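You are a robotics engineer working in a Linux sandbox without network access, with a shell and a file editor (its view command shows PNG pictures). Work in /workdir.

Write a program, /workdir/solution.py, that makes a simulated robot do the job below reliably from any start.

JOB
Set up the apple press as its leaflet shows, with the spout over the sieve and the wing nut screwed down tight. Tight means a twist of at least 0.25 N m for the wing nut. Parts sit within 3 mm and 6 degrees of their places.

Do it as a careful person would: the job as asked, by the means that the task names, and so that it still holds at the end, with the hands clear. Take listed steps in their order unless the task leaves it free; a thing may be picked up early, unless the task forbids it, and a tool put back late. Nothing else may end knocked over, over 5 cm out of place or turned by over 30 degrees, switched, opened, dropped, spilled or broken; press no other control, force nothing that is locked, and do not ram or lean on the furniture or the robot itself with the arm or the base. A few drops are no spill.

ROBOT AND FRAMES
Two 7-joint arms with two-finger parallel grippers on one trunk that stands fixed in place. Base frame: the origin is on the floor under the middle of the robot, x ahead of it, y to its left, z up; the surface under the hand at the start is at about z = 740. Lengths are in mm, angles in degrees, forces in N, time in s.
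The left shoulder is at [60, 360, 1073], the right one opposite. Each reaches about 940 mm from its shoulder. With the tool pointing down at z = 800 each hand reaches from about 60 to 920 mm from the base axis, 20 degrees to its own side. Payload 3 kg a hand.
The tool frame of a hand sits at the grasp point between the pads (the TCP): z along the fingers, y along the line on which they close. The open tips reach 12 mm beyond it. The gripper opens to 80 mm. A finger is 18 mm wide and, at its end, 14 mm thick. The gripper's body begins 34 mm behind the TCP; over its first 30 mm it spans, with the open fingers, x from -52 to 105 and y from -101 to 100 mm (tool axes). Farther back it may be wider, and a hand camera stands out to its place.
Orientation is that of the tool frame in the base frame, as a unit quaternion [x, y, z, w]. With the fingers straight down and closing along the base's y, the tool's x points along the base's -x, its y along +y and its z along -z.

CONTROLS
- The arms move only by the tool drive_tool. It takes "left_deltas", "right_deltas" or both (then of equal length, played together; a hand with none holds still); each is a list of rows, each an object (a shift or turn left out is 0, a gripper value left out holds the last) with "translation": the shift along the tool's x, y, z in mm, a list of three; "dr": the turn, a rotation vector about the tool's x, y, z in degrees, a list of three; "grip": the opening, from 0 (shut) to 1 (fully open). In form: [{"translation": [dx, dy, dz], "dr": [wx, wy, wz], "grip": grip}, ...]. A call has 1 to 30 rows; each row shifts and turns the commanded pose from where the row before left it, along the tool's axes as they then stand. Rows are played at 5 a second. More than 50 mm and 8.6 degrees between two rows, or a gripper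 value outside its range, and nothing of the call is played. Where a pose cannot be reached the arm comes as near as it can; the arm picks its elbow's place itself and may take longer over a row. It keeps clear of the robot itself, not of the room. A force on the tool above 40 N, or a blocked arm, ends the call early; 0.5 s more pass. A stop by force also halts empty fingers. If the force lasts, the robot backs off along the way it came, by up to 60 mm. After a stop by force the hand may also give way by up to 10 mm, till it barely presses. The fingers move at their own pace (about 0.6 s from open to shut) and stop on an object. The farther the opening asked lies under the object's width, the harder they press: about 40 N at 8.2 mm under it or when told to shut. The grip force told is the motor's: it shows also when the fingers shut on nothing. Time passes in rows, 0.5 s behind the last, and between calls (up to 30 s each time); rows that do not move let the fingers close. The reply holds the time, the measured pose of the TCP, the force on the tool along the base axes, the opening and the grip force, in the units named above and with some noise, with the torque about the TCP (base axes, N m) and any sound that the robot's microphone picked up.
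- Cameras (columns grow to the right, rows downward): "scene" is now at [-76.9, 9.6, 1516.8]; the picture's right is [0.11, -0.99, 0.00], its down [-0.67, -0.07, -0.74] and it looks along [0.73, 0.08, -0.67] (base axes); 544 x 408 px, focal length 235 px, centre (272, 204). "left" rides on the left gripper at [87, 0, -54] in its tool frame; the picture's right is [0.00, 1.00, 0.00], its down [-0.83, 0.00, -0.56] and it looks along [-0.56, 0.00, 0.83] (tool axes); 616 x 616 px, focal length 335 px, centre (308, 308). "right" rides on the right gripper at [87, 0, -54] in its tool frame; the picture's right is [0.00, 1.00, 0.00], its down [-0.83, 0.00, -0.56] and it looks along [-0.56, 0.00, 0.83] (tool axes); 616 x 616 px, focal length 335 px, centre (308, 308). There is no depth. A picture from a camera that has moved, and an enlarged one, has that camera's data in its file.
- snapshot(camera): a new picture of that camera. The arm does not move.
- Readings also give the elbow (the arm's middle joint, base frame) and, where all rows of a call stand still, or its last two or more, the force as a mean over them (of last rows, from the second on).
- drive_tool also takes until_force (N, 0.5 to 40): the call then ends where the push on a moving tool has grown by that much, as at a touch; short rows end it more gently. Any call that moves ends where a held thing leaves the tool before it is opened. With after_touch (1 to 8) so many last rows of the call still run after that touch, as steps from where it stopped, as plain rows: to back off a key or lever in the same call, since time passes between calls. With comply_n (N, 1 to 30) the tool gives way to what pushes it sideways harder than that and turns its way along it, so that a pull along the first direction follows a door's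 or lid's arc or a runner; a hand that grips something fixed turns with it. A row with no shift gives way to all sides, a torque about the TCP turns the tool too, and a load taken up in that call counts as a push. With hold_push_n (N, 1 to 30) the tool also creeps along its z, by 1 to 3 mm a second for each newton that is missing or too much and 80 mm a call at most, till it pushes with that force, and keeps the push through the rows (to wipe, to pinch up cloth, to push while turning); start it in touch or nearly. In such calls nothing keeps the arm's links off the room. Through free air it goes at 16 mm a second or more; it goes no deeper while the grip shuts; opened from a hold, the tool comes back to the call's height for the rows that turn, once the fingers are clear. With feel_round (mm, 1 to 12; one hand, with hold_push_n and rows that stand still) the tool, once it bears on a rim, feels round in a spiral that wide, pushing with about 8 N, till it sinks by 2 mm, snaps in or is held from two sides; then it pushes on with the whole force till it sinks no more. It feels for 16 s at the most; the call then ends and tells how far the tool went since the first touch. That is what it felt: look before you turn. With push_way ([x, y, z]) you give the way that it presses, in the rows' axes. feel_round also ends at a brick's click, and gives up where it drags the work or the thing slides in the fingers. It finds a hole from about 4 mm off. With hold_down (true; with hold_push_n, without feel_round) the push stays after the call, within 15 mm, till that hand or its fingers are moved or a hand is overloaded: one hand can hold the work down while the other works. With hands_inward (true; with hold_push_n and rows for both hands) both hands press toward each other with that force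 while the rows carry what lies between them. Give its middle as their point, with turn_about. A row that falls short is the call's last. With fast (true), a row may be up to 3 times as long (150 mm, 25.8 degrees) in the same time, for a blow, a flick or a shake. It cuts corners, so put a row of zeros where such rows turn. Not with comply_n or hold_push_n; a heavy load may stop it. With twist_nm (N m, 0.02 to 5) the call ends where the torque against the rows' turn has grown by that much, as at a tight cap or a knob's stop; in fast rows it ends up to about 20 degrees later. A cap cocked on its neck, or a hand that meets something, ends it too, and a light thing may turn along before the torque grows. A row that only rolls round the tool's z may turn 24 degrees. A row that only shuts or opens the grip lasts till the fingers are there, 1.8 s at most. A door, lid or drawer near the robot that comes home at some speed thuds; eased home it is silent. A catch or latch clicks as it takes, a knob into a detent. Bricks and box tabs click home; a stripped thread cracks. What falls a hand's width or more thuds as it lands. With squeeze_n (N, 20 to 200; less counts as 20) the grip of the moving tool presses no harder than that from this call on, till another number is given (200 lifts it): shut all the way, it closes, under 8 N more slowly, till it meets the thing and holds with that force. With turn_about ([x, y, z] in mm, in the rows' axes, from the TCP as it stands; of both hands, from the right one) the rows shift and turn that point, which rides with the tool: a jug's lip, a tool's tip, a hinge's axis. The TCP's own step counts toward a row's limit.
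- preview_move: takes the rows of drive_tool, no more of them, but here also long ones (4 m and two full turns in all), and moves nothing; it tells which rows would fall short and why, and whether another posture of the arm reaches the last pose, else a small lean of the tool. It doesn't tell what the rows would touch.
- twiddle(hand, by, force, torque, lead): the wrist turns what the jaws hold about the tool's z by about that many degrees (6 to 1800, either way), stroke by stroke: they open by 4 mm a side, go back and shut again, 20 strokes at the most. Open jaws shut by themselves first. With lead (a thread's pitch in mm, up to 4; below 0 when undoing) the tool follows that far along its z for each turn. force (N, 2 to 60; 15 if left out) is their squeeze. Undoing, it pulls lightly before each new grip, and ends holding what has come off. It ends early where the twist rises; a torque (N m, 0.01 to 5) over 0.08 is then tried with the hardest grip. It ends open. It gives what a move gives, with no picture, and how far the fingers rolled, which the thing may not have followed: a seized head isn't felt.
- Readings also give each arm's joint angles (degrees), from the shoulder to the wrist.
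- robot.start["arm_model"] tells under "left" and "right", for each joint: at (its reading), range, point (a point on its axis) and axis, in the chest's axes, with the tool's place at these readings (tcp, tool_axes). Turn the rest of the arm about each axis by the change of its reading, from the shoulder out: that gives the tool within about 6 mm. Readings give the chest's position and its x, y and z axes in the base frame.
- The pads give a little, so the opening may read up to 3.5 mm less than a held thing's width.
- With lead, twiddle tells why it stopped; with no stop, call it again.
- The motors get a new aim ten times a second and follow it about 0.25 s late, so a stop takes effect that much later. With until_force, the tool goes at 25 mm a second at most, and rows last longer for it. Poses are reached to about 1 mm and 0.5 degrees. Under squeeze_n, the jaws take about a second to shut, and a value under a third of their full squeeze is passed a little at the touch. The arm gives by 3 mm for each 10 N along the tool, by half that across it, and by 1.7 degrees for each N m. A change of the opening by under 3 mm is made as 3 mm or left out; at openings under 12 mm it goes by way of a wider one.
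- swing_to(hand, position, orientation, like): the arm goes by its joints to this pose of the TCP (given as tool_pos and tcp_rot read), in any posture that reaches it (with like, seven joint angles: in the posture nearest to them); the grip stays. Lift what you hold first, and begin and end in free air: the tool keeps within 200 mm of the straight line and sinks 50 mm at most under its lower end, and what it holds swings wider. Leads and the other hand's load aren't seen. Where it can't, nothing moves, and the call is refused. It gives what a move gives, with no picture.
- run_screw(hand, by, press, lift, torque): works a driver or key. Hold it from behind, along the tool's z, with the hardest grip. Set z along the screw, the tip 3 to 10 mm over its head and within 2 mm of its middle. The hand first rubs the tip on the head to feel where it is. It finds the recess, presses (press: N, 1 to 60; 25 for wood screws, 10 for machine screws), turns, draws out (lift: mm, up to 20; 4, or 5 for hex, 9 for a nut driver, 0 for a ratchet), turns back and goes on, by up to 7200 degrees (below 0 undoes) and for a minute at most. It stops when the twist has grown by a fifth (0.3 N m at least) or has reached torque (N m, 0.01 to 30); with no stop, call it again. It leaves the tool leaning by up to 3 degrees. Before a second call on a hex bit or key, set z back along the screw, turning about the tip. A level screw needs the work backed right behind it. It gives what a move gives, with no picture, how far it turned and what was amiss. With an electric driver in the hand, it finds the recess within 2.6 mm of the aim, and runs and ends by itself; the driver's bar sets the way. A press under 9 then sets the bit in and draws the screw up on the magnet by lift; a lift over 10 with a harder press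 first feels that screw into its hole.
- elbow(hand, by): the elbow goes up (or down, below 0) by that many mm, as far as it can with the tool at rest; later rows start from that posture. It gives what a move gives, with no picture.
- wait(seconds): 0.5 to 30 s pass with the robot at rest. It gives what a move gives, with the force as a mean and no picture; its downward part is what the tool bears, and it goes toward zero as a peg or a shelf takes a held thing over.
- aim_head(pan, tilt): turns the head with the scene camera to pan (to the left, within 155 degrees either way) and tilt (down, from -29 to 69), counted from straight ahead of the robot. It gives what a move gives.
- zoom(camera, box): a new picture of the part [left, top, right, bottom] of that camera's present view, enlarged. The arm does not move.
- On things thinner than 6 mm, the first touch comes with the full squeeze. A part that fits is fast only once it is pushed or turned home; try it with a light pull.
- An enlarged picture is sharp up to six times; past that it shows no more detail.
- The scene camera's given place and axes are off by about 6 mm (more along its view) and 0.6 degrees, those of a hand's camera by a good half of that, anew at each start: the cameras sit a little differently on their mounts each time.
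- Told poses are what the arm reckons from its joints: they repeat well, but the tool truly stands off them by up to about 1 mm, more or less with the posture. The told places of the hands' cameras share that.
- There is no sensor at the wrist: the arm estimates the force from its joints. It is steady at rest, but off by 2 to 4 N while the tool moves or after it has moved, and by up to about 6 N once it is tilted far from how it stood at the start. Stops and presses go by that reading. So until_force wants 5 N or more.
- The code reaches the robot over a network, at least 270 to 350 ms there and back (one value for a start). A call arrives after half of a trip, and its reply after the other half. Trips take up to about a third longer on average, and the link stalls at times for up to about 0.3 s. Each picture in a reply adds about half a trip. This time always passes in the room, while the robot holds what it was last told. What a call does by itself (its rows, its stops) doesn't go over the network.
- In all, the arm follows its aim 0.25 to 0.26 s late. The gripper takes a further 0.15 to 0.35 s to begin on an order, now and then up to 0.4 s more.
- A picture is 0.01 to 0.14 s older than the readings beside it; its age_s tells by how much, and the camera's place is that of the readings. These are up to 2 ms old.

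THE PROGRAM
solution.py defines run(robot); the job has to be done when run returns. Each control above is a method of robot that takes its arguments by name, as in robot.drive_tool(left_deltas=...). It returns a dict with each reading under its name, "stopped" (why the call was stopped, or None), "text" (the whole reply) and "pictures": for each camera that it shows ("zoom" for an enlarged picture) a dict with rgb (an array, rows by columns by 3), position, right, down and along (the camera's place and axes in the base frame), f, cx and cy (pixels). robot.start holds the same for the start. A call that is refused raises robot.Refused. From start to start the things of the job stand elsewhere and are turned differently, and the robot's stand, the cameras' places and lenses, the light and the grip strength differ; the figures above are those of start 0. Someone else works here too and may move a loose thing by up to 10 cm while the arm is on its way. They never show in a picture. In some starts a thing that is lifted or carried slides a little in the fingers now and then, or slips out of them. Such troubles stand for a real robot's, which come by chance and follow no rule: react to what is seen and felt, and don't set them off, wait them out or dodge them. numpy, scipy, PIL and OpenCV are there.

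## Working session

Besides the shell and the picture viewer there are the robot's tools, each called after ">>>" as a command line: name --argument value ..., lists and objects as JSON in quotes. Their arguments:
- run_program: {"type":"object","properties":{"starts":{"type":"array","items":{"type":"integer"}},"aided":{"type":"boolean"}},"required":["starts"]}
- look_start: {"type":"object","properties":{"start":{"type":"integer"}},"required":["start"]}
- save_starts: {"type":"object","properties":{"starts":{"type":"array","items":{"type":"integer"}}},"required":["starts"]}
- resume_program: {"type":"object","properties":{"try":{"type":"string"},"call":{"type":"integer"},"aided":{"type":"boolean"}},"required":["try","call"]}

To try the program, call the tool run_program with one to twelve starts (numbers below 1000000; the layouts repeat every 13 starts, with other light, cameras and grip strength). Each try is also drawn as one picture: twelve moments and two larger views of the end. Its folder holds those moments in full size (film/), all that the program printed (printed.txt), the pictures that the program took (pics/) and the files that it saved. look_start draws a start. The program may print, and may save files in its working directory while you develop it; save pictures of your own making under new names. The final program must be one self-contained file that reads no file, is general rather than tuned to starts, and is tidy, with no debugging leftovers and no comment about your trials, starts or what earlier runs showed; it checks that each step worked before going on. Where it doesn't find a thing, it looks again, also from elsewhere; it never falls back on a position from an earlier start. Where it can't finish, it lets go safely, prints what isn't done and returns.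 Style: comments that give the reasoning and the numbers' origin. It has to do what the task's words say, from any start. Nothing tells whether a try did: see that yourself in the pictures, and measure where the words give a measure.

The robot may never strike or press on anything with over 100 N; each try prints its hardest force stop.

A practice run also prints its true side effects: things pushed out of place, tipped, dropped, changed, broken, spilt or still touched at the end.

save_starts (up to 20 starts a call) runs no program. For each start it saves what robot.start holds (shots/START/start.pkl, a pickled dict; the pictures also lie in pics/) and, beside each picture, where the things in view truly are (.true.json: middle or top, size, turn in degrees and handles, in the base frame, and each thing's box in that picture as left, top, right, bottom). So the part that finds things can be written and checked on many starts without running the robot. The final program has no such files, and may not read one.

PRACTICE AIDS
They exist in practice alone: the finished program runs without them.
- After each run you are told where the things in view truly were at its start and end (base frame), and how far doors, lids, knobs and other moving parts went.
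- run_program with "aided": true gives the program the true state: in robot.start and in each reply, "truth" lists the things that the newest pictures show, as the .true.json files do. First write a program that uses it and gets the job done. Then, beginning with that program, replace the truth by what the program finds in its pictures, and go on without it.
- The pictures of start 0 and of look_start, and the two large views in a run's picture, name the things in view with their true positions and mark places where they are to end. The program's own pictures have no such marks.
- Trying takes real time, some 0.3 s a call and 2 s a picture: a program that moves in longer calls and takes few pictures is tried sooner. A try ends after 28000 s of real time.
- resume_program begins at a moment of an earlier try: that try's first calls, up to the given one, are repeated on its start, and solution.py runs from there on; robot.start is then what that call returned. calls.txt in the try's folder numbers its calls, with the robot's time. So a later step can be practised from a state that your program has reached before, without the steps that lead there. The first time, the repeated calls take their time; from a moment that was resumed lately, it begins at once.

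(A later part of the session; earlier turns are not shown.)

```bash
cd /workdir && cat src/g_job.py
```

```text
# ======================================================================================
# The job, in three layers: moving and looking, planning, and handling.
# ======================================================================================
def aim(target, bearing, elevation, distance, flipped=False):
    """The tool's pose at which its camera looks at the target along this bearing, and down by this elevation.
    With the fingers straight down, the camera looks down by 55.8 degrees."""
    if flipped:
        T = turn((bearing + 180) * EZ) @ turn((180 - elevation - 55.8) * EY) @ DOWN
    else:
        T = turn(bearing * EZ) @ turn((elevation - 55.8) * EY) @ DOWN
    camera = T @ CAMERA
    return shift(*(np.array(target) - camera[:3, 2] * distance - camera[:3, 3])) @ T


def table_views(arm):
    """Two looks at the arm's half of the table from the robot's side, and two from straight above its far part."""
    s = arm.sign
    return [aim((700, s * 420, TABLE_Z), 0, 75, 450), aim((700, s * 120, TABLE_Z), -s * 15, 75, 450),
            aim((800, s * 100, TABLE_Z), s * 20, 90, 450, True), aim((830, s * 400, TABLE_Z), s * 20, 90, 450, True)]


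Shot = namedtuple("Shot", "picture tool opening")
Move = namedtuple("Move", "cost arm thing grasp source goal")  # source, goal: the part's pose before and after
NUT_SEAT = 247.2  # the plate's top above the table
TOUCH = 7.0  # N; the force reading wanders by up to 4
SEEN = 0.45  # a thing is there if this share of its edges is found
BAG_TILT = 50.0  # a bag that is held by its ends can be brought so near to upright before the gripper's body is down


def by_its_ends(thing, grasp):
    return thing.kind is BAG and abs(grasp.pose[2, 1]) > 0.9


class Scene:
    """What is known of the table, and the moves that keep it known."""

    def __init__(self, robot):
        self.link = Link(robot)
        self.arms = [Arm(self.link, side) for side in ("left", "right")]
        self.things, self.built = [], []  # built: the parts in their places, in the order of the steps
        self.stand = self.top = None
        self.clutter = np.zeros((1, 3))

    def press(self):
        """The parts of the finished press."""
        return [Thing(step.kind, self.stand.pose @ step.place) for step in STEPS]

    def room(self, without=None, finished=False):
        """What is in the way; if asked, with the finished press."""
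        things = self.things + (self.press() if finished else [])
        return Room(np.vstack([self.clutter] + [t.points for t in things if t is not without and t.pose is not None]), self.top)

    def known(self):
        return [(t.kind.shape, t.pose) for t in self.things if t.pose is not None]

    def near(self, pose, without=None):
        """The things that may hide something at this pose."""
        return [(t.kind.shape, t.pose) for t in self.things
                if t is not without and t.pose is not None and norm(t.pose[:2, 3] - pose[:2, 3]) < 250]

    def loose(self):
        return [t for t in self.things if t is not self.stand and t not in self.built]

    def travel(self, arm, goal, opening=None):
        for other in self.arms:
            if other is not arm and norm(difference(other.home, other.pose)) > 10:
                self.follow_route(other, other.home)
        self.follow_route(arm, goal, opening)

    def follow_route(self, arm, goal, opening=None):
        load = apply(arm.grip, arm.held.kind.shape.skin[::4]) if arm.held else None
        way = find_route(arm, arm.pose, arm.reading("joint angles")[6], goal, max(opening or 0, arm.opening),
                         self.room(arm.held), load)
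        if way is None:
            raise Trouble(f"the {arm.side} hand has no free way")
        stopped = arm.drive(way, 25 if arm.held else 45, opening=opening, rest=1)  # gently with a load
        if stopped:
            raise Trouble(f"the {arm.side} hand was stopped on its way: {stopped}")
        if norm(difference(goal, arm.pose)) > 12:
            raise Trouble(f"the {arm.side} hand fell short")
        if goal is arm.home and not arm.held and arm.drift > 15:
            arm.regain_posture()
        elif goal[2, 3] > TABLE_Z + TIP_Z:
            arm.raise_elbow()

    def shoot(self, arm, points=None):
        """A picture by the hand's camera, enlarged to these points if there are any."""
        if points is None:
            picture = self.link.call("snapshot", camera=arm.side)["pictures"][arm.side]
        else:
            lens = self.link.robot.start["pictures"][arm.side]
            local = apply(inv(arm.pose @ arm.mount), points)
            pixels = local[:, :2] / local[:, 2:] * lens["f"] + (lens["cx"], lens["cy"])
            size = len(lens["rgb"])
            side = int(np.clip(np.ptp(pixels, axis=0).max() + 40, size / 4, size))
            left, top = np.clip((pixels.min(0) + pixels.max(0) - side) / 2, 0, size - side).astype(int).tolist()
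            picture = self.link.call("zoom", camera=arm.side, box=[left, top, left + side, top + side])["pictures"]["zoom"]
        camera = pose_of([picture["right"], picture["down"], picture["along"]], picture["position"])
        return Shot(picture, camera @ inv(CAMERA), arm.opening)

    @staticmethod
    def view_of(arm, shot):
        return hand_view(shot.picture, shift(*arm.offset) @ shot.tool, arm.mount, shot.opening)

    def look(self, arm):
        return self.view_of(arm, self.shoot(arm))

    def visit(self, arm, poses, points=None):
        """Yields a shot from each of these poses that the hand can get to."""
        for pose in poses:
            try:
                self.travel(arm, pose)
            except Trouble:
                continue
            if points is not None:
                self.link.call("wait", seconds=0.5)  # an enlarged picture would show the arm still settling
            yield self.shoot(arm, points)

    def overview(self):
        return [self.view_of(arm, shot) for arm in self.arms for shot in self.visit(arm, table_views(arm))]

    def still_there(self, thing, views):
        others = [(shape, pose) for shape, pose in self.known() if pose is not thing.pose]
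        good = best_views(thing.kind, thing.pose, views, others)[:3]
        return fit(thing.kind.shape, thing.pose, good, (2, 2, 1, 0.5, 0.5, 2), others)[1] > SEEN

    def survey(self):
        """Finds the stand, calibrates both hand cameras on it, and finds the parts and what else is in the way."""
        for arm in self.arms:
            arm.drive([raised(arm.pose, arm.home[2, 3] - arm.pose[2, 3]), arm.home])
        shots = []
        for aside in (0, -70):
            for arm in self.arms:
                shots += [(arm, shot) for shot in self.visit(arm, shift(aside, aside * arm.sign) @ table_views(arm))]
            views = [self.view_of(*shot) for shot in shots]
            found = detect(STAND, views, table_map(views), [], 1, together=1, rise=5)
            if found:
                break
        else:
            raise Trouble("the stand was not found")
        self.stand = Thing(STAND, flat_pose(*found[0][:2, 3], TABLE_Z, yaw_of(found[0])))
        self.things = [self.stand] + [Thing(kind) for kind in PARTS for _ in range(kind.count)]
        for arm in self.arms[::-1]:
            self.calibrate(arm, [shot for taker, shot in shots if taker is arm])
        views = [self.view_of(*shot) for shot in shots]
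        self.top = table_map(views)
        for kind in PARTS:
            poses = detect(kind, views, self.within_reach(), self.known(), kind.count)
            for thing, pose in zip([t for t in self.things if t.kind is kind], poses):
                thing.pose = pose
        for thing in self.things:
            if thing.pose is None:
                self.search(thing)
        self.clutter = clutter(views, self.top, self.known())

    def calibrate(self, arm, wide_shots):
        """Looks at the stand from four sides.  A camera that is off its told place would see it move."""
        middle = apply(self.stand.pose, (-30, 0, 60))
        poses = [aim(middle, arm.sign * bearing, elevation, distance)
                 for bearing, elevation, distance in ((40, 70, 360), (-20, 56, 380), (-90, 60, 380), (-140, 80, 360))]
        shots, offsets = list(wide_shots), []
        for shot in self.visit(arm, poses, self.stand.points):
            shots.append(shot)
            offsets.append(arm.pose[:3, 3] - shot.tool[:3, 3])
        arm.offset = np.mean(offsets or [arm.offset], 0)
        arm.mount, arm.stand, share = calibrate([(self.view_of(arm, shot), shift(*arm.offset) @ shot.tool)
                                                 for shot in shots], self.stand.pose)
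        if share < 0.5:
            raise Trouble(f"the {arm.side} camera could not be calibrated")
        self.stand.pose = arm.stand

    def within_reach(self):
        """The cells of the table on which a part may lie: the arms reach 940."""
        far = np.min([norm(grid(*AREA) - arm.shoulder[:2]) for arm in self.arms], 0)
        return self.top & (far < 960).reshape(self.top.shape)

    def look_around(self, spot, points=None):
        """The nearer arm, and up to four of its views of a spot from different sides, enlarged to the points if any."""
        target = np.r_[spot[:2], TABLE_Z + (120 if norm(spot[:2] - self.stand.pose[:2, 3]) < 120 else 30)]
        arm = min(self.arms, key=lambda a: norm(a.shoulder - target))
        bearing = heading(target - arm.shoulder)
        sides = [(-65, 62), (0, 62), (65, 62), (0, 90), (35, 50), (-35, 50), (0, 45)]
        poses = [aim(target, bearing + aside, elevation, 370, elevation == 90) for aside, elevation in sides]
        return arm, [self.view_of(arm, shot) for shot in itertools.islice(self.visit(arm, poses, points), 4)]

    def find_at(self, kind, spot, views, last_seen):
        """Looks for a part in views of a spot: as it was last seen, resting nearby, in its place, then lying anyhow.
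        Returns its pose, or None."""
        known, nearby = self.known(), self.top & (norm(grid(*AREA) - spot[:2]) < 200).reshape(self.top.shape)
        guesses = ([] if last_seen is None else [last_seen]) + detect(kind, views, nearby, known, 1)
        guesses += [t.pose for t in self.press()[len(self.built):][:1] if t.kind is kind and norm((t.middle - spot)[:2]) < 150]
        found = [(None, 0.0)] + [settle(kind, T, views, known) for T in guesses]
        # A right pose is borne out by 0.7 or more, a wrong one seldom by 0.55.
        for tilts, enough in (((0, 22.5), 0.7), (np.arange(45, 181, 22.5), 0.6)):
            if max(merit for _, merit in found) < enough:
                found.append(find_fallen(kind, views, spot, known, tilts))
        pose, merit = max(found, key=lambda entry: entry[1])
        return pose if merit > SEEN else None

    def confirm(self, thing, pose):
        """Checks a find in enlarged views, which also tell a thing from its like turned over: by the edges found, less
        those missed.  Returns the arm that saw it, or None."""
        kind, known = thing.kind, self.known()
        arm, views = self.look_around(apply(pose, kind.shape.middle), 1.4 * Thing(kind, pose).points - 0.4 * apply(pose, kind.shape.middle))
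        found = [settle(kind, T, views, known) for T in spun(kind, pose, [0 * EX, 180 * pose[:3, 0], 180 * pose[:3, 1]]) if views]
        found = [(edge_count(kind.shape, T, views) * (merit - SEEN), T) for T, merit in found if merit > SEEN]
        thing.pose = max(found, key=lambda entry: entry[0], default=(0, None))[1]
        return arm if found else None

    def search(self, thing):
        """Looks for a part where it was last seen, then wherever its colour shows.  Returns the arm that saw it."""
        spots, tried = [] if thing.pose is None else [thing.middle], []
        last_seen, thing.pose = thing.pose, None  # it is no longer in the way there
        for wide in (False, True):
            if wide:
                likely = likely_places(thing.kind, self.overview(), self.within_reach(), self.known(), 3)
                spots = [apply(T, thing.kind.shape.middle) for T in likely] + [self.stand.middle]
            for spot in spots:
                if all(norm((spot - other)[:2]) > 60 for other in tried):
                    tried.append(spot)
                    views = self.look_around(spot)[1]
                    pose = self.find_at(thing.kind, spot, views, None if wide else last_seen) if len(views) > 1 else None
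                    arm = pose is not None and self.confirm(thing, pose)
                    if arm:
                        return arm
        raise Trouble(f"a {thing.kind.name} was not found")


class Planner(Scene):
    """Chooses hands, grasps and moves.  A cost of 1 is about that of a strained posture or a narrow gap."""

    def __init__(self, robot):
        super().__init__(robot)
        self.mishaps = Counter()  # by arm and grasp

    @contextmanager
    def supposing(self, things):
        """Lets plans be made as if only these things were there."""
        real, self.things = self.things, things
        try:
            yield
        finally:
            self.things = real

    def over_stand(self, thing):
        """Whether a loose part lies where the press is built."""
        local = apply(inv(self.stand.pose), thing.points)
        return ((local[:, 2] > 17) & ((norm(local[:, :2]) < 85) | (norm(local[:, :2] - (RING_X, 0)) < 45))).any()

    def lift_for(self, thing):
        """How far a part has to go straight up: over the spindle's tip, if it lies on the press."""
        if norm((thing.middle - self.stand.pose[:3, 3])[:2]) > 70:
            return LOOK_HEIGHT
        return max(LOOK_HEIGHT, TABLE_Z + TIP_Z + 25 - thing.points[:, 2].min())

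    def rate(self, arm, thing, grasps, poses, lift, room):
        """Moves that have the hand on a thing at the best of these poses, one for each grasp."""
        return [Move(cost + 0.4 * self.mishaps[arm, id(grasp)] ** 2, arm, thing, grasp, T, T)
                for grasp, cost, T in zip(grasps, *rate_grasps(arm, grasps, poses, lift, room))]

    def departures(self, arm, thing, table=GRASPS):
        return self.rate(arm, thing, table[thing.kind.name], turns_of(thing.kind, thing.pose), self.lift_for(thing), self.room())

    def arrivals(self, arm, thing, step, grasps):
        pose = raised(arm.stand @ step.place, step.drop)
        return self.rate(arm, thing, grasps, turns_of(thing.kind, pose), step.over - step.drop, self.room(thing))

    @staticmethod
    def joined(starts, ends):
        """The moves from each start to the end with the same grasp."""
        return [a._replace(cost=a.cost + b.cost + a.grasp.cost, goal=b.goal) for a, b in zip(starts, ends)]

    @staticmethod
    def cheapest(moves):
        return min((m for m in moves if m and np.isfinite(m.cost)), key=lambda m: m.cost, default=None)

    @staticmethod
    def best_few(moves, number=5):
        return sorted((m for m in moves if np.isfinite(m.cost)), key=lambda m: m.cost + m.grasp.cost)[:number]
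< truncated lines 280-635 >
...circle, so that it never wedges the bag against the table.
        arm.drive([shift(*apply(T, tip) - tip + 0.6 * k * EZ) @ arm.pose for k, T in enumerate(turns)], until_force=2 * TOUCH)
        upright = turns[-1] @ bag.pose
        return raised(upright, TABLE_Z - upright[2, 3])

    def drag(self, move):
        arm, thing, tool = move.arm, move.thing, self.approach(move)
        pull = shift(*(move.goal - move.source)[:3, 3])
        if thing.fallen and apply(tool, 12 * EZ)[2] < thing.points[:, 2].max():  # the fingertips are beside it
            arm.drive([tool, pull @ tool], until_force=2 * TOUCH)
        elif arm.drive([raised(tool, -14)], until_force=TOUCH):
            arm.drive([pull @ arm.pose], 8, 3, hold_push_n=6, push_way=(-arm.pose[2, :3]).tolist())
        else:
            raise Trouble(f"the fingers did not meet a {thing.kind.name}")
        thing.pose = move.goal
        arm.drive([raised(arm.pose, self.lift_for(thing))], speed=20, rest=1)

    def see_resting(self, arm, thing, pose, within):
        """Finds a thing that was just left on the table at about this pose."""
        thing.pose, share = locate(thing.kind, pose, [self.look(arm)], within, 2 * within, self.near(pose, thing))
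        if share < 0.6 or lean_of(thing.kind, pose) > 5:
            self.search(thing)

    @staticmethod
    def misfit(arm, pose, step):
        """How far a part is from its place, as a share of the 3 mm and 6 degrees that the task allows."""
        miss, middle = inv(arm.stand @ step.place) @ pose, step.kind.shape.middle
        if step.kind is NUT:  # it may be anywhere on its way down the thread
            miss = raised(miss, np.clip(-miss[2, 3], 0, step.place[2, 3] - NUT_SEAT))
        turned = wrap(yaw_of(miss), step.kind.period) if step.kind not in (BEAKER, SIEVE, CAGE, PLATE, NUT) else 0
        return max(norm(apply(miss, middle) - middle) / 3, abs(turned) / 6, tilt_of(miss) / 6)

    def in_place(self, arm, pose, step):
        """A little is left for the error of measuring.  A bag that has sunk into the cage is trued up afterwards."""
        return pose is not None and self.misfit(arm, pose, step) < (4 if step.drop else 0.87)

    def measured(self, thing, views):
        """The pose of a part on the press, or None if it isn't seen.  A block that has slid lengthwise still fits
        on its long edges, and a bag that has turned by a stitch on its seam, so these are tried, too."""
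        others = self.near(thing.pose, thing)

        def fitted(T):
            return fit(thing.kind.shape, T, views, (2, 2, 0.7, 1, 1, 3), others)

        expected, best = fitted(thing.pose), fitted(locate(thing.kind, thing.pose, views, 14, 12, others)[0])
        pose, share = best if best[1] > expected[1] + 0.05 else expected
        if thing.kind is BAG:
            pose, share = max((fitted(pose @ turn(k * STITCH * EZ)) for k in (0, -1, 1)), key=lambda entry: entry[1])
        return pose if share > SEEN else None

    def accept(self, arm, thing, pose):
        """Counts the next step as done if the part, seen at this pose, is in its place."""
        step = STEPS[len(self.built)]
        if thing.kind is not step.kind or not self.in_place(arm, pose, step):
            return False
        self.built.append(thing)
        self.mishaps.clear()
        for hand in self.arms:
            hand.margin = ARM_MARGIN
        self.checks = 4 if thing.kind is BAG else 0
        return True

    def true_up(self):
        """A bag may be kicked aside as it lands, and in the cage no finger fits beside it.
        Measures the bags, and moves the worse one if it is more than 0.62 of what is allowed off its place."""
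        (cage, cage_step), *bags = [(t, step) for t, step in zip(self.built, STEPS) if t.kind in (CAGE, BAG)]
        arm, views = self.look_around(cage.middle, cage.points)
        for thing in [cage] + [bag for bag, _ in bags]:
            pose = self.measured(thing, views)
            thing.pose = thing.pose if pose is None else pose
        bag, step = max(bags, key=lambda entry: self.misfit(arm, entry[0].pose, entry[1]))
        misfit = max(self.misfit(arm, bag.pose, step), self.misfit(arm, cage.pose, cage_step) * (len(bags) == 1))
        miss = (bag.middle - apply(arm.stand @ step.place, BAG.shape.middle)) * (1, 1, 0)
        turned = len(bags) == 2 or abs(miss @ bag.pose[:3, 0]) > max(abs(miss @ bag.pose[:3, 1]), 1.8)
        self.checks = self.checks - 1 if misfit > 0.62 else 0
        self.move = move = self.checks and self.cheapest(
            m for hand in self.arms for m in (self.departures(hand, bag, PRESSES) if turned else self.departures(hand, cage)))
        if move and turned:
            self.drag(move._replace(goal=shift(*-miss - 2 * unit(miss)) @ move.source))  # the bag leans and the arm gives
        elif move:
            self.slide_cage(move, -unit(miss))
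        else:
            self.checks = 0
            if misfit > 0.95 and len(bags) == 1:
                self.built.pop()  # it has to come out again
            elif misfit > 0.95:
                print("A pulp bag is off its place, and no finger can move it.")

    def slide_cage(self, move, way):
        """Takes the cage by its empty side, slides it against the bag by all its play, and brings it back to the middle."""
        arm, cage = move.arm, move.thing
        self.close_on(move)
        centred = shift(*(arm.stand - cage.pose)[:2, 3]) @ cage.pose
        for goal in (shift(*3.2 * way) @ centred, centred):  # the cage has 2.8 of play, and the arm gives a little
            arm.drive([goal @ inv(arm.grip)], speed=2, rest=2)
        self.let_go(arm, centred, self.lift_for(cage))

    def advance(self):
        """Does the next move."""
        self.move = None
        for arm in self.arms:
            if arm.drift > 60:
                self.travel(arm, arm.home)
        if self.checks and self.built and self.built[-1].kind is BAG:
            self.true_up()
            return
        if len(self.built) == len(STEPS):
            self.screw()
            return
        step = STEPS[len(self.built)]
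        move, final = self.plan(step)
        self.move, arm, thing = move, move.arm, move.thing
        if not move.grasp.width:
            self.drag(move)
            self.see_resting(arm, thing, move.goal, 25)
        elif not final:
            self.take(move)
            self.lay_down(arm, move.goal)
        else:
            self.take(move)
            goal = raised(move.goal, -step.drop)
            self.put(arm, goal, step)
            if step.kind is NUT:  # it is held from the side, with one finger under its wing
                self.let_go(arm, goal, 0, BACK_OFF)
            else:
                self.let_go(arm, goal, step.over - step.drop)
            if not self.accept(arm, thing, self.measured(thing, [self.look(arm)])):
                raise Trouble(f"a {step.kind.name} does not seem to be in its place")

    def empty_hand(self, arm):
        thing = arm.held
        thing.pose = arm.pose @ arm.grip
        if not arm.holding:
            arm.held = None
            return
        under_tip = TABLE_Z + TIP_Z - thing.points[:, 2].min()
        if self.over_stand(thing) and under_tip > 0:
            self.lift(arm, under_tip + 10)
        move = self.plan_landing(Move(0.0, arm, thing, arm.grasp, arm.pose @ inv(arm.grasp.pose), None))
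        self.lay_down(arm, move.goal if move else self.move.source)

    def recover(self):
        """After a trouble: empties the hands and looks at everything again, first at the part that was handled."""
        for arm in self.arms:
            if arm.held:
                self.empty_hand(arm)
        handled = [thing for thing in self.loose() if self.move and thing is self.move.thing]
        for thing in handled:
            self.accept(self.search(thing), thing, thing.pose)
        views = self.overview()
        if not self.still_there(self.stand, views):
            self.find_stand(views)
        for thing in self.loose():
            if thing not in handled and (thing.pose is None or not self.still_there(thing, views)):
                self.accept(self.search(thing), thing, thing.pose)
        self.inspect()
        self.clutter = clutter(views, self.top, self.known())

    def follow_stand(self, push):
        """Where the stand has been pushed, what is built on it has gone along."""
        for thing in [self.stand] + self.built:
            thing.pose = push @ thing.pose
        for arm in self.arms:
            arm.stand = push @ arm.stand

    def find_stand(self, views):
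        """What is built on the stand hides much of it, so each guess is judged with that in place."""
        last = self.stand.pose
        for guess in likely_places(STAND, views, self.top, [], 3):
            pose = locate(STAND, guess, best_views(STAND, guess, views, ())[:1] or views, 18, 180)[0]
            self.follow_stand(pose @ inv(self.stand.pose))
            if self.still_there(self.stand, views):
                return
        self.follow_stand(last @ inv(self.stand.pose))

    def inspect(self):
        """Looks whether the stand and the parts that lie open on it are still in their places.  A part that is found
        elsewhere counts as loose again, and so do those of the later steps; but none comes out from under the nut."""
        arm, views = self.look_around(self.stand.pose[:3, 3], np.vstack([t.points for t in [self.stand] + self.built]))
        pose, share = locate(STAND, arm.stand, views, 14, 8, self.near(arm.stand, self.stand))
        if share > SEEN and norm(difference(pose, arm.stand)) > 1.5:  # less is the error of measuring
            self.follow_stand(pose @ inv(arm.stand))
        for k, (thing, step) in enumerate(zip(self.built, STEPS)):
            if self.built[-1].kind is NUT and thing.kind is not NUT:
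                continue
            place = thing.pose
            shown, whole = (edge_count(thing.kind.shape, place, views, hiding) for hiding in (self.near(place, thing), ()))
            if shown > 0.5 * whole and not self.in_place(arm, self.measured(thing, views), step):
                try:
                    if not self.in_place(self.search(thing), thing.pose, step):
                        del self.built[k:]
                        return
                except Trouble:
                    print(f"A {thing.kind.name} can't be made out on the press, but is nowhere else.")
                thing.pose = place

    def see_nut(self, arm, nut):
        """Finds the nut on the spindle under the hand.  Returns its height over the seat."""
        seated = flat_pose(*apply(arm.stand, NUT_SEAT * EZ), yaw_of(arm.pose @ DOWN))
        views, others = [self.look(arm)], self.near(seated, nut)
        shifts = grid(span(1, 1), span(1, 1), np.arange(12))
        pose = scan(NUT.shape, spun(NUT, seated, np.outer(span(90, 3), EZ)), shifts, views, 1.0, others)
        pose, share = fit(NUT.shape, pose, views, (0.7, 0.7, 1, 0.01, 0.01, 5), others)
        if share < SEEN:
            raise Trouble("the nut is not seen on the spindle")
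        nut.pose = pose
        return (pose - seated)[2, 3]

    def screw(self):
        """Runs the nut down with the half-open fingers as a spanner on its wings."""
        nut, tight = self.built[-1], False
        # Over the seat, the wings' tops come down from 50 to 40.  The fingertips are 12 under the TCP, the body 34 over it.
        above, astride = 72, 31

        def tool_at(arm, height, yaw):
            return flat_pose(*apply(arm.stand, (NUT_SEAT + height) * EZ), yaw) @ DOWN

        options = [(arm.chain.postures(tool_at(arm, above, yaw)[None])[1][0], arm, yaw)
                   for arm in self.arms for yaw in yaw_of(nut.pose) + np.array([0, 180])]
        _, arm, yaw = min(options, key=lambda option: option[0])
        self.travel(arm, tool_at(arm, above, yaw), 42)
        for _ in range(20):  # 10 mm at a pitch of 1.75 make twelve half turns
            if arm.free_roll[1] > 180:
                arm.roll(-180)
            height = self.see_nut(arm, nut)
            if tight and height > 3:
                raise Trouble("the nut binds above its seat")
            if tight:
                self.tight = True
                return
            yaw = yaw_of(arm.pose @ DOWN)
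            if abs(wrap(yaw_of(nut.pose) - yaw, 180)) > 15:
                yaw += wrap(yaw_of(nut.pose) - yaw, 180)
                arm.drive([tool_at(arm, above, yaw)])
            if arm.drive([tool_at(arm, astride, yaw)], until_force=TOUCH):
                raise Trouble("the fingers met the nut's wings")
            tight = arm.roll(arm.free_roll[0], 8, twist_nm=0.42) and self.feels_tight(arm)
            arm.roll(-45)  # back to the middle between the wings
            arm.drive([raised(arm.pose, above - astride)])
        raise Trouble("the nut does not get tight")

    @staticmethod
    def feels_tight(arm):
        """Turns on by small steps until the twist is plain at rest.  Its reading wanders by 0.2 N m."""
        for _ in range(8):
            arm.roll(2, rest=1)
            if arm.reading("ft_torque")[2] > 0.55:
                return True
        return False

    def assemble(self):
        """Moves on until the nut is tight.  Gives up when the same trouble comes a fifth time at one step."""
        troubles, shaken = Counter(), False
        for _ in range(6 * len(STEPS)):
            try:
                if shaken:
                    self.recover()
                shaken = False
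                self.advance()
            except Trouble as trouble:
                shaken = True
                troubles[len(self.built), str(trouble)] += 1
                if max(troubles.values()) == 5:
                    raise
                print(f"Looking again: {trouble}.")
                if self.move:
                    self.mishaps[self.move.arm, id(self.move.grasp)] += 1
            if self.tight:
                return
        raise Trouble("too many moves were needed")

    def withdraw(self):
        """Leaves the hands empty and clear.  What is still held is lowered until it rests, and let go there."""
        for arm in sorted(self.arms, key=lambda a: not a.held):
            try:
                if arm.held and arm.holding:
                    arm.drive([raised(arm.pose, TABLE_Z - arm.pose[2, 3])], until_force=TOUCH)
                    self.let_go(arm, arm.pose @ arm.grip, LOOK_HEIGHT)
                arm.held = None
                self.follow_route(arm, arm.home)
            except Trouble as trouble:
                print(f"While withdrawing: {trouble}.")


def run(robot):
    job = Job(robot)
    try:
        job.survey()
        job.assemble()
        print("The press is set up and the nut is tight.")
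    except Trouble as trouble:
        undone = [f"placing a {step.kind.name}" for step in STEPS[len(job.built):]] + ["tightening the nut"]
        print(f"Giving up: {trouble}. Not done: {', '.join(undone)}.")
    job.withdraw()
```

```bash
cd /workdir && sed -n 278,640p src/g_job.py
```

```text
    def best_few(moves, number=5):
        return sorted((m for m in moves if np.isfinite(m.cost)), key=lambda m: m.cost + m.grasp.cost)[:number]

    def free_spots(self, thing, arms, elsewhere):
        """Places on the table with room for a thing, the handiest for these arms first."""
        radius = norm((thing.kind.shape.skin - thing.kind.shape.middle)[:, :2]).max()
        cells, room = grid(*AREA), self.room(None if elsewhere else thing, finished=True)
        air, inside = cKDTree(room.points[:, :2]).query(cells)[0] - radius, room.inside_edge(cells) - radius
        # A hand works best about 600 from its shoulder, with air around the thing, and away from the table's edge.
        cost = sum(np.abs(norm(cells - arm.shoulder[:2]) - 600) for arm in arms)
        cost += 3 * np.maximum(0, 70 - air) + 3 * np.maximum(0, 90 - inside)
        cost[(air < 14) | (inside < 15)] = np.inf
        spots = []
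        while len(spots) < 4 and np.isfinite(cost.min()):
            spots.append(cells[cost.argmin()])
            cost[norm(cells - spots[-1]) < 90] = np.inf
        return spots

    @staticmethod
    def landings(kind, attitude, spots):
        """The poses in which a thing, held in this attitude and turned about the vertical, touches the table at the spots."""
        down = shift(*-apply(attitude, kind.shape.middle)[:2], -apply(attitude, kind.shape.skin)[:, 2].min()) @ attitude
        return [flat_pose(*spot, TABLE_Z, yaw) @ down for spot in spots for yaw in range(0, 360, 30)]

    def plan_detour(self, starts, ends):
        """The cheapest move to a spot on the table from which the part can be brought to one of the ends."""
        moves = []
        for first, second in itertools.product(self.arms, self.arms):
            before, after = (self.best_few([m for m in some if m.arm is arm]) for some, arm in ((starts, first), (ends, second)))
            if not before or not after:
                continue
            thing = before[0].thing
            before, room = [m for m in before if m.thing is thing], self.room(thing)
            least = sum(m[0].cost + m[0].grasp.cost for m in (before, after))
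            for pose in self.landings(thing.kind, thing.kind.rest, self.free_spots(thing, (first, second), False)):
                if moves and self.cheapest(moves).cost < least + 1.0:
                    break
                there = self.cheapest(self.joined(before, self.rate(first, thing, [m.grasp for m in before], [pose], LOOK_HEIGHT, room)))
                on = there and self.cheapest(self.joined(
                    self.rate(second, thing, [m.grasp for m in after], turns_of(thing.kind, pose), LOOK_HEIGHT, room), after))
                if on:
                    moves.append(there._replace(cost=there.cost + on.cost))
        return self.cheapest(moves)

    def plan_landing(self, start):
        """The move on from this start to a free spot.  What the hand can't turn upright it sets down tilted,
        so that it tips the rest of the way, or at least comes to lie better for the next try."""
        arm, thing, kind = start.arm, start.thing, start.thing.kind
        spots, room, now = self.free_spots(thing, [arm], True), self.room(thing), slant(kind, start.source)
        if by_its_ends(thing, start.grasp):
            # It is set on the edge of its bottom, and the hand needs room to go on from there: see stand_up.
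            poses = [T for T in self.landings(BAG, turn(-np.sign(start.grasp.pose[1, 2]) * BAG_TILT * EX), spots)
                     if room.air_on_way(shift(*-90 * T[:2, 2]) @ T @ start.grasp.pose, start.grasp, LOOK_HEIGHT)]
            return poses and self.cheapest(self.joined([start], self.rate(arm, thing, [start.grasp], poses, LOOK_HEIGHT, room)))
        attitudes = [kind.rest, start.source]
        if now > FALLEN:
            closing = unit((start.source @ start.grasp.pose)[:3, 1] * (1, 1, 0))
            attitudes += [turn(angle * closing) @ start.source for angle in span(130, 10)]
            attitudes += [turn((x, y, 0)) @ kind.rest for tilt in range(10, 51, 8) for x, y in arc(tilt)]
        for fall in (0, 30)[:1 + (kind is PLATE)] if spots else ():  # let go from higher up, the hand can lean further
            options = []
            for attitude in attitudes:
                tool = raised(self.landings(kind, attitude, spots[:1])[0], fall) @ start.grasp.pose
                if over_table(tool, hand_boxes(opening_for(start.grasp))).min() > 1:
                    final = toppled(kind, attitude)
                    if slant(kind, final) < max(now - FALLEN, FALLEN):
                        options.append((slant(kind, final) / 5 + tilt_of(final @ inv(attitude)) / 10 + fall / 10, attitude))
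            for cost, attitude in sorted(options, key=lambda option: option[0])[:10]:
                poses = raised(self.landings(kind, attitude, spots), fall)
                move = self.cheapest(self.joined([start], self.rate(arm, thing, [start.grasp], poses, LOOK_HEIGHT, room)))
                if move:
                    return move._replace(cost=move.cost + cost)
        return None

    def shoving_starts(self, arm, thing, way):
        """The best holds from which to move a thing this way without a grasp.  One that rests is dragged by its top;
        one that has fallen over would roll or jam under the fingers, and is pushed from behind."""
        if thing.fallen:
            points, centre = thing.points, thing.points.mean(0)
            behind = centre + way * (((points - centre) @ way).min() - 20)
            behind[2] = max(TABLE_Z + 3, points[:, 2].max() - 34)  # the gripper's body, 46 behind the tips, passes over it
            presses, poses = presses_at([behind], thing.pose), [thing.pose]
        elif thing.kind in (BLOCK, BOARD, NUT):  # the others would tip
            presses, poses = PRESSES[thing.kind.name], turns_of(thing.kind, thing.pose)
        else:
            return []
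        return self.best_few(self.rate(arm, thing, presses, poses, LOOK_HEIGHT, self.room()))

    def plan_drag(self, thing):
        """The cheapest straight drag or push after which a hand can take the thing."""
        moves, room, finished = [], self.room(thing), self.room(thing, finished=True)
        points, grasps = thing.points[::5], (ALL_GRASPS if thing.fallen else GRASPS)[thing.kind.name]
        for arm in self.arms if points[:, 2].min() < TABLE_Z + 4 else ():
            starts = None
            for angle in span(75, 25):
                way = apply(turn(angle * EZ), unit((arm.shoulder - thing.middle) * (1, 1, 0)))
                if starts is None or thing.fallen:
                    starts = self.shoving_starts(arm, thing, way)
                for length in (50, 100, 150) if starts else ():
                    air = np.array([room.tree.query(points + way * gone)[0].min() for gone in np.linspace(0, length, 11)])
                    if (air < np.minimum(8, air[0] + np.linspace(0, 0.2 * length, 11))).any():  # it must draw away from neighbours
                        continue
                    poses = [shift(*way * length * part) for part in (0.33, 0.67, 1)]
                    move = next((m for m in starts if all(
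                        self.cheapest(self.rate(arm, thing, [m.grasp], [T @ m.source], LOOK_HEIGHT, room)) for T in poses)), None)
                    if move:
                        goal = poses[-1] @ move.source
                        after = self.rate(arm, thing, grasps, turns_of(thing.kind, goal), LOOK_HEIGHT, finished)
                        after = min(20, *(m.cost + m.grasp.cost for m in after))
                        moves.append(move._replace(cost=move.cost + after + length / 100, goal=goal))
        return self.cheapest(moves)

    def plan_tipping(self, thing):
        """A board that lies aslant on its batten offers no hold.  A short drag on its top edge tips it the other way."""
        points = thing.points
        top = points[points[:, 2] > points[:, 2].max() - 2].mean(0)
        presses = [Grasp(inv(thing.pose) @ flat_pose(*top + 15 * EZ, yaw) @ DOWN, 0, 0, 0) for yaw in range(0, 360, 30)]
        move = self.cheapest(m for arm in self.arms for m in self.rate(arm, thing, presses, [thing.pose], LOOK_HEIGHT, self.room()))
        pull = 22 * unit((top - points.mean(0)) * (1, 1, 0))  # past its balance, which is 13 away
        return move and move._replace(goal=shift(*pull) @ move.source)

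    def handiest_starts(self, thing):
        table = GRASPS if lean_of(thing.kind, thing.pose) < 10 else ALL_GRASPS
        return [m for arm in self.arms for m in self.best_few(self.departures(arm, thing, table), 16)]

    def plan_turning(self, start):
        """The move on from this start that leaves a fallen thing lying as it does, but so that it can be righted."""
        arm, thing, room = start.arm, start.thing, self.room(start.thing)
        ends = [self.rate(arm, thing, [start.grasp], [pose], LOOK_HEIGHT, room)[0]
                for pose in self.landings(thing.kind, start.source, self.free_spots(thing, [arm], False)[:1])]
        for move in self.best_few(self.joined([start] * len(ends), ends), 12):
            moved = Thing(thing.kind, move.goal)
            with self.supposing([moved if t is thing else t for t in self.things]):
                if any(map(self.plan_landing, self.handiest_starts(moved))):
                    return move
        return None

    def plan_aside(self, thing):
        """The cheapest move of a thing to somewhere handier, by any means."""
        starts = self.handiest_starts(thing)
        move = self.cheapest(map(self.plan_landing, starts))
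        if not move and starts and thing.fallen:
            move = self.plan_turning(self.cheapest(starts))
        if not move and thing.kind is BOARD and 110 < tilt_of(thing.pose) < 165:
            move = self.plan_tipping(thing)
        return move or self.plan_drag(thing)

    def plan_clearing(self, thing):
        """A move that takes a neighbour out of the way to a thing."""
        for other in sorted(self.loose(), key=lambda t: norm(t.middle - thing.middle))[1:5]:
            with self.supposing([t for t in self.things if t is not other]):
                helps = self.plan_aside(thing)
            move = helps and self.plan_aside(other)
            if move:
                return move
        return None

    def plan_fetch(self):
        """An early move of a part that the hands could hardly get at past the press when its turn has come."""
        for thing in self.loose():
            last = max(k for k, step in enumerate(STEPS) if step.kind is thing.kind)
            with self.supposing([self.stand, thing] + self.press()[:last]):
                later = min(m.cost + m.grasp.cost for arm in self.arms for m in self.departures(arm, thing))
                stuck = np.isinf(later) and not self.plan_drag(thing)
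            move = self.plan_aside(thing) if later > 4 else None
            if move and (stuck or move.cost < later - 1):
                return move
            move = stuck and self.plan_clearing(thing)
            if move:
                return move
        return None

    def plan_step(self, step):
        """The next move toward this step, and whether it ends in the step's place."""
        things = [t for t in self.loose() if t.kind is step.kind]
        strays = sorted(filter(self.over_stand, self.loose()), key=lambda t: -t.points[:, 2].max())
        if len(strays) > 1 or strays and strays[0] not in things:
            return self.plan_aside(strays[0]), False
        fetch = not strays and step.kind is PAN and self.plan_fetch()
        if fetch:
            return fetch, False
        things, starts, ends, direct = strays or things, [], [], []
        # A nut that has landed on its hub is already the way up that the spindle wants.
        table = ALL_GRASPS if step.kind is NUT and tilt_of(things[0].pose) < FALLEN else GRASPS
        ready = [t for t in things if table is ALL_GRASPS or not t.fallen]
        for arm in self.arms:
            arrivals = self.arrivals(arm, things[0], step, table[step.kind.name])
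            ends += arrivals
            for thing in ready:
                departures = self.departures(arm, thing, table)
                starts += departures
                direct += self.joined(departures, arrivals)
        move = self.cheapest(direct)
        detour = self.plan_detour(starts, ends) if not move or move.cost > 4 else None
        if move and not (detour and detour.cost + 1 < move.cost):
            return move, True
        return detour or self.cheapest(map(self.plan_aside, things)) or self.cheapest(map(self.plan_clearing, things)), False

    def plan(self, step):
        """Like plan_step, but with free ways to the part and on to its goal."""
        for _ in range(12):
            move, final = self.plan_step(step)
            if not move:
                break
            arm, thing, grasp = move.arm, move.thing, move.grasp
            start, opening = move.source @ grasp.pose, opening_for(grasp)
            end = raised(move.goal @ grasp.pose, step.over - step.drop if final else 45)
            load, q7 = apply(inv(grasp.pose), thing.kind.shape.skin[::4]), arm.chain.postures(start[None])[0][0, 6]
            if (find_route(arm, arm.pose, arm.reading("joint angles")[6], backed(start, grasp.back, self.lift_for(thing)),
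                           max(opening, arm.opening), self.room())
                    and (not grasp.width or find_route(arm, raised(start, 30), q7, end, opening, self.room(thing), load))):
                return move, final
            self.mishaps[arm, id(grasp)] += 8
        if self.built and self.built[-1].kind is CAGE and any(map(self.over_stand, self.loose())):
            self.built.pop()  # what has sunk into the cage can be reached once the cage is off
        for arm in self.arms:
            arm.margin = 0.0  # the next plan may be tighter
        raise Trouble(f"no hand can get at a {step.kind.name}")


class Job(Planner):
    def __init__(self, robot):
        super().__init__(robot)
        self.move, self.tight = None, False
        self.checks = 0  # how often the bag that went in last may still be looked at and trued up

    def approach(self, move):
        """Looks at the thing from above its grasp, and goes on to 4 mm short of the grasp, which it returns."""
        arm, thing, grasp = move.arm, move.thing, move.grasp
        height = self.lift_for(thing)
        self.travel(arm, backed(move.source @ grasp.pose, grasp.back, height), opening_for(grasp))
        pose, share = locate(thing.kind, move.source, [self.look(arm)], 6, 6, self.near(move.source, thing))
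        if share < SEEN:
            raise Trouble(f"a {thing.kind.name} was not where it had been")
        thing.pose, tool = pose, pose @ grasp.pose
        last = [backed(tool, grasp.back), backed(tool, 4)] if grasp.back else [raised(tool, 4)]
        if arm.drive([backed(tool, grasp.back, height - 20), *last], until_force=TOUCH):
            raise Trouble(f"the fingers met something on their way to a {thing.kind.name}")
        return tool

    def close_on(self, move):
        arm, thing, grasp = move.arm, move.thing, move.grasp
        arm.drive([self.approach(move)], until_force=TOUCH)
        arm.drive([], opening=0, rest=1)
        arm.held, arm.grasp, arm.grip = thing, grasp, inv(arm.pose) @ thing.pose
        if arm.opening > grasp.width + 4 or self.measure_grip(arm, True) < SEEN:
            self.let_go(arm, thing.pose, self.lift_for(thing))
            raise Trouble(f"the fingers did not close on a {thing.kind.name} as they should")

    def lift(self, arm, height):
        """Lifts the held thing with a light pull.  One that is stuck is let go where it was."""
        thing, start = arm.held, arm.pose
        if arm.drive([raised(start, height)], until_force=2 * TOUCH):
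            arm.drive([start], until_force=TOUCH)
            self.let_go(arm, arm.pose @ arm.grip, self.lift_for(thing))
            raise Trouble(f"a {thing.kind.name} is stuck")

    def take(self, move):
        self.close_on(move)
        self.lift(move.arm, self.lift_for(move.thing) if self.over_stand(move.thing) else 30)

    def measure_grip(self, arm, closed_now=False):
        """Finds how the thing sits in the fingers, and returns the share of its edges found.  One picture says little
        about its distance, so the pose that was measured on the table counts until the picture plainly differs."""
        if not arm.holding:
            return 0.0
        shape, shot = arm.held.kind.shape, self.shoot(arm)
        views, tool = [self.view_of(arm, shot)], shift(*arm.offset) @ shot.tool
        others, last = self.near(tool, arm.held), tool @ arm.grip
        # Closing centres a thing and squares it to the pads; after that it can only slide and turn between them,
        # and sag if it is held by a thin wall.
        sag = 1.0 if arm.grasp.width < 10 else 0.1
        spread = (0.12, 0.7, 0.12, 0.5, 0.2, 0.7) if closed_now else (0.12, 0.1, 0.12, sag, 0.3, sag)
        pose, share = fit(shape, last, views, spread, others, tool)
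        if share < 0.8:
            angles, slides = grid(span(21, 3), span(4.5 * sag, 1.5)), grid(span(12, 1.5), [0], span(12, 1.5))
            sags_about = unit(np.cross(tool[:3, 1], EZ))
            poses = [nudged(tool, np.r_[0, 0, 0, turned * tool[:3, 1] + sagged * sags_about]) @ arm.grip
                     for turned, sagged in angles]
            slid = scan(shape, poses, slides @ tool[:3, :3].T, views, 1.0, others,
                        0.002 * norm(angles)[:, None] + 0.004 * norm(slides))
            slid, better = fit(shape, slid, views, (1, 0.3, 1, max(sag, 0.3), 2, max(sag, 0.3)), others, tool)
            better *= min(1.0, edge_count(shape, slid, views, others) / max(edge_count(shape, pose, views, others), 1) + 0.2)
            if better > share + 0.15:
                pose, share = slid, better
        if arm.held.kind is BAG and share < 0.87:  # its round side lets it twist every way
            twisted, better = max((settle(BAG, T, views, others) for T in (last, pose)), key=lambda entry: entry[1])
            if better > max(share + 0.09, 0.8):
                pose, share = twisted, better
        if share > SEEN:
            arm.grip, arm.held.pose = inv(tool) @ pose, pose
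        return share

    def put(self, arm, goal, step):
        """Brings the held thing to the goal, down to where the hand can let it go."""
        thing, name = arm.held, step.kind.name
        passing = 5.0 if step.kind in (BAG, BOARD) else 0.0  # half rounds keep their notches further off the spindle's tip

        def tool_at(height, aside=0.0):
            return raised(goal @ shift(y=aside), height) @ inv(arm.grip)

        def check_grip():
            if self.measure_grip(arm) < (0.7 if step.drop else SEEN):  # what sinks out of reach can't be taken again
                raise Trouble(f"a {name} is not plainly seen in the fingers")
            held_as, end = arm.grasp._replace(pose=inv(arm.grip)), raised(goal, step.drop)
            if norm(difference(held_as.pose, arm.grasp.pose)) > 5 and not self.cheapest(
                    self.rate(arm, thing, [held_as], [end], step.over - step.drop, self.room(thing))):
                raise Trouble(f"a {name} has slid too far in the fingers")

        self.travel(arm, tool_at(step.over, passing))
        check_grip()
        if arm.drive([tool_at(step.over, passing), tool_at(step.entry, passing), tool_at(step.entry)], until_force=TOUCH):
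            raise Trouble(f"a {name} met something on its way down")
        for miss in np.vstack([(0, 0), arc(1.0, count=4), arc(2.0, 22, 382, 8)]):
            check_grip()
            arm.drive([shift(*miss) @ tool_at(step.entry)], rest=1)
            before, height = np.inf, step.entry
            while height < before - 20:  # what was stopped after a good way has only rubbed
                arm.drive([shift(*miss) @ tool_at(step.drop or -2.5)], until_force=TOUCH)
                before, height = height, (arm.pose @ arm.grip - goal)[2, 3]
                if height < step.drop + 1.5:
                    return
            arm.drive([raised(arm.pose, step.entry - height)], speed=10, rest=1)
        raise Trouble(f"a {name} would not go in")

    @staticmethod
    def let_go(arm, pose, lift, back=0.0):
        """Opens the fingers, and leaves the thing at this pose: along the fingers, then upward."""
        arm.held.pose, arm.held, back = pose, None, back or arm.grasp.back
        arm.drive([], opening=min(max(opening_for(arm.grasp), arm.opening + 6), FULL_OPENING), rest=2)
        if arm.drive([backed(arm.pose, back, height) for height in (0, lift)], until_force=TOUCH):
            raise Trouble("the fingers caught on something")

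    def lay_down(self, arm, pose):
        """Sets the held thing on the table, with the hand as planned: one that has slid settles as it is let go."""
        thing, tool = arm.held, pose @ arm.grasp.pose
        self.travel(arm, raised(tool, 45))
        self.measure_grip(arm)
        planned, held = (apply(T, thing.kind.shape.skin)[:, 2].min() for T in (pose, tool @ arm.grip))
        arm.drive([raised(tool, planned - held - 2.5)], until_force=TOUCH)
        if by_its_ends(thing, arm.grasp) and tilt_of(pose) < BAG_TILT + 5:
            pose = self.stand_up(arm)
            self.let_go(arm, pose, LOOK_HEIGHT)
        else:
            self.let_go(arm, arm.pose @ arm.grip, LOOK_HEIGHT)
        self.see_resting(arm, thing, pose, 10)

    @staticmethod
    def stand_up(arm):
        """A bag that stands on the edge of its bottom would fall back, as it balances at a tilt of about 33 degrees.
        The fingers open, and the upper one draws it on round that edge.  Returns the pose that the bag is left in."""
        bag = Thing(BAG, arm.pose @ arm.grip)
        arm.drive([], opening=FULL_OPENING, rest=2)
        edge = shift(*bag.points[bag.points[:, 2].argmin()])
        tip = max(apply(arm.pose, [(0, side * FULL_OPENING / 2, 12) for side in (1, -1)]), key=lambda point: point[2])
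        axis = unit(np.cross(bag.pose[:3, 2], EZ))
        turns = [edge @ turn(angle * axis) @ inv(edge) for angle in np.linspace(0, tilt_of(bag.pose), 9)]
        # The fingertip rises a little off its circle, so that it never wedges the bag against the table.
        arm.drive([shift(*apply(T, tip) - tip + 0.6 * k * EZ) @ arm.pose for k, T in enumerate(turns)], until_force=2 * TOUCH)
        upright = turns[-1] @ bag.pose
        return raised(upright, TABLE_Z - upright[2, 3])

    def drag(self, move):
```

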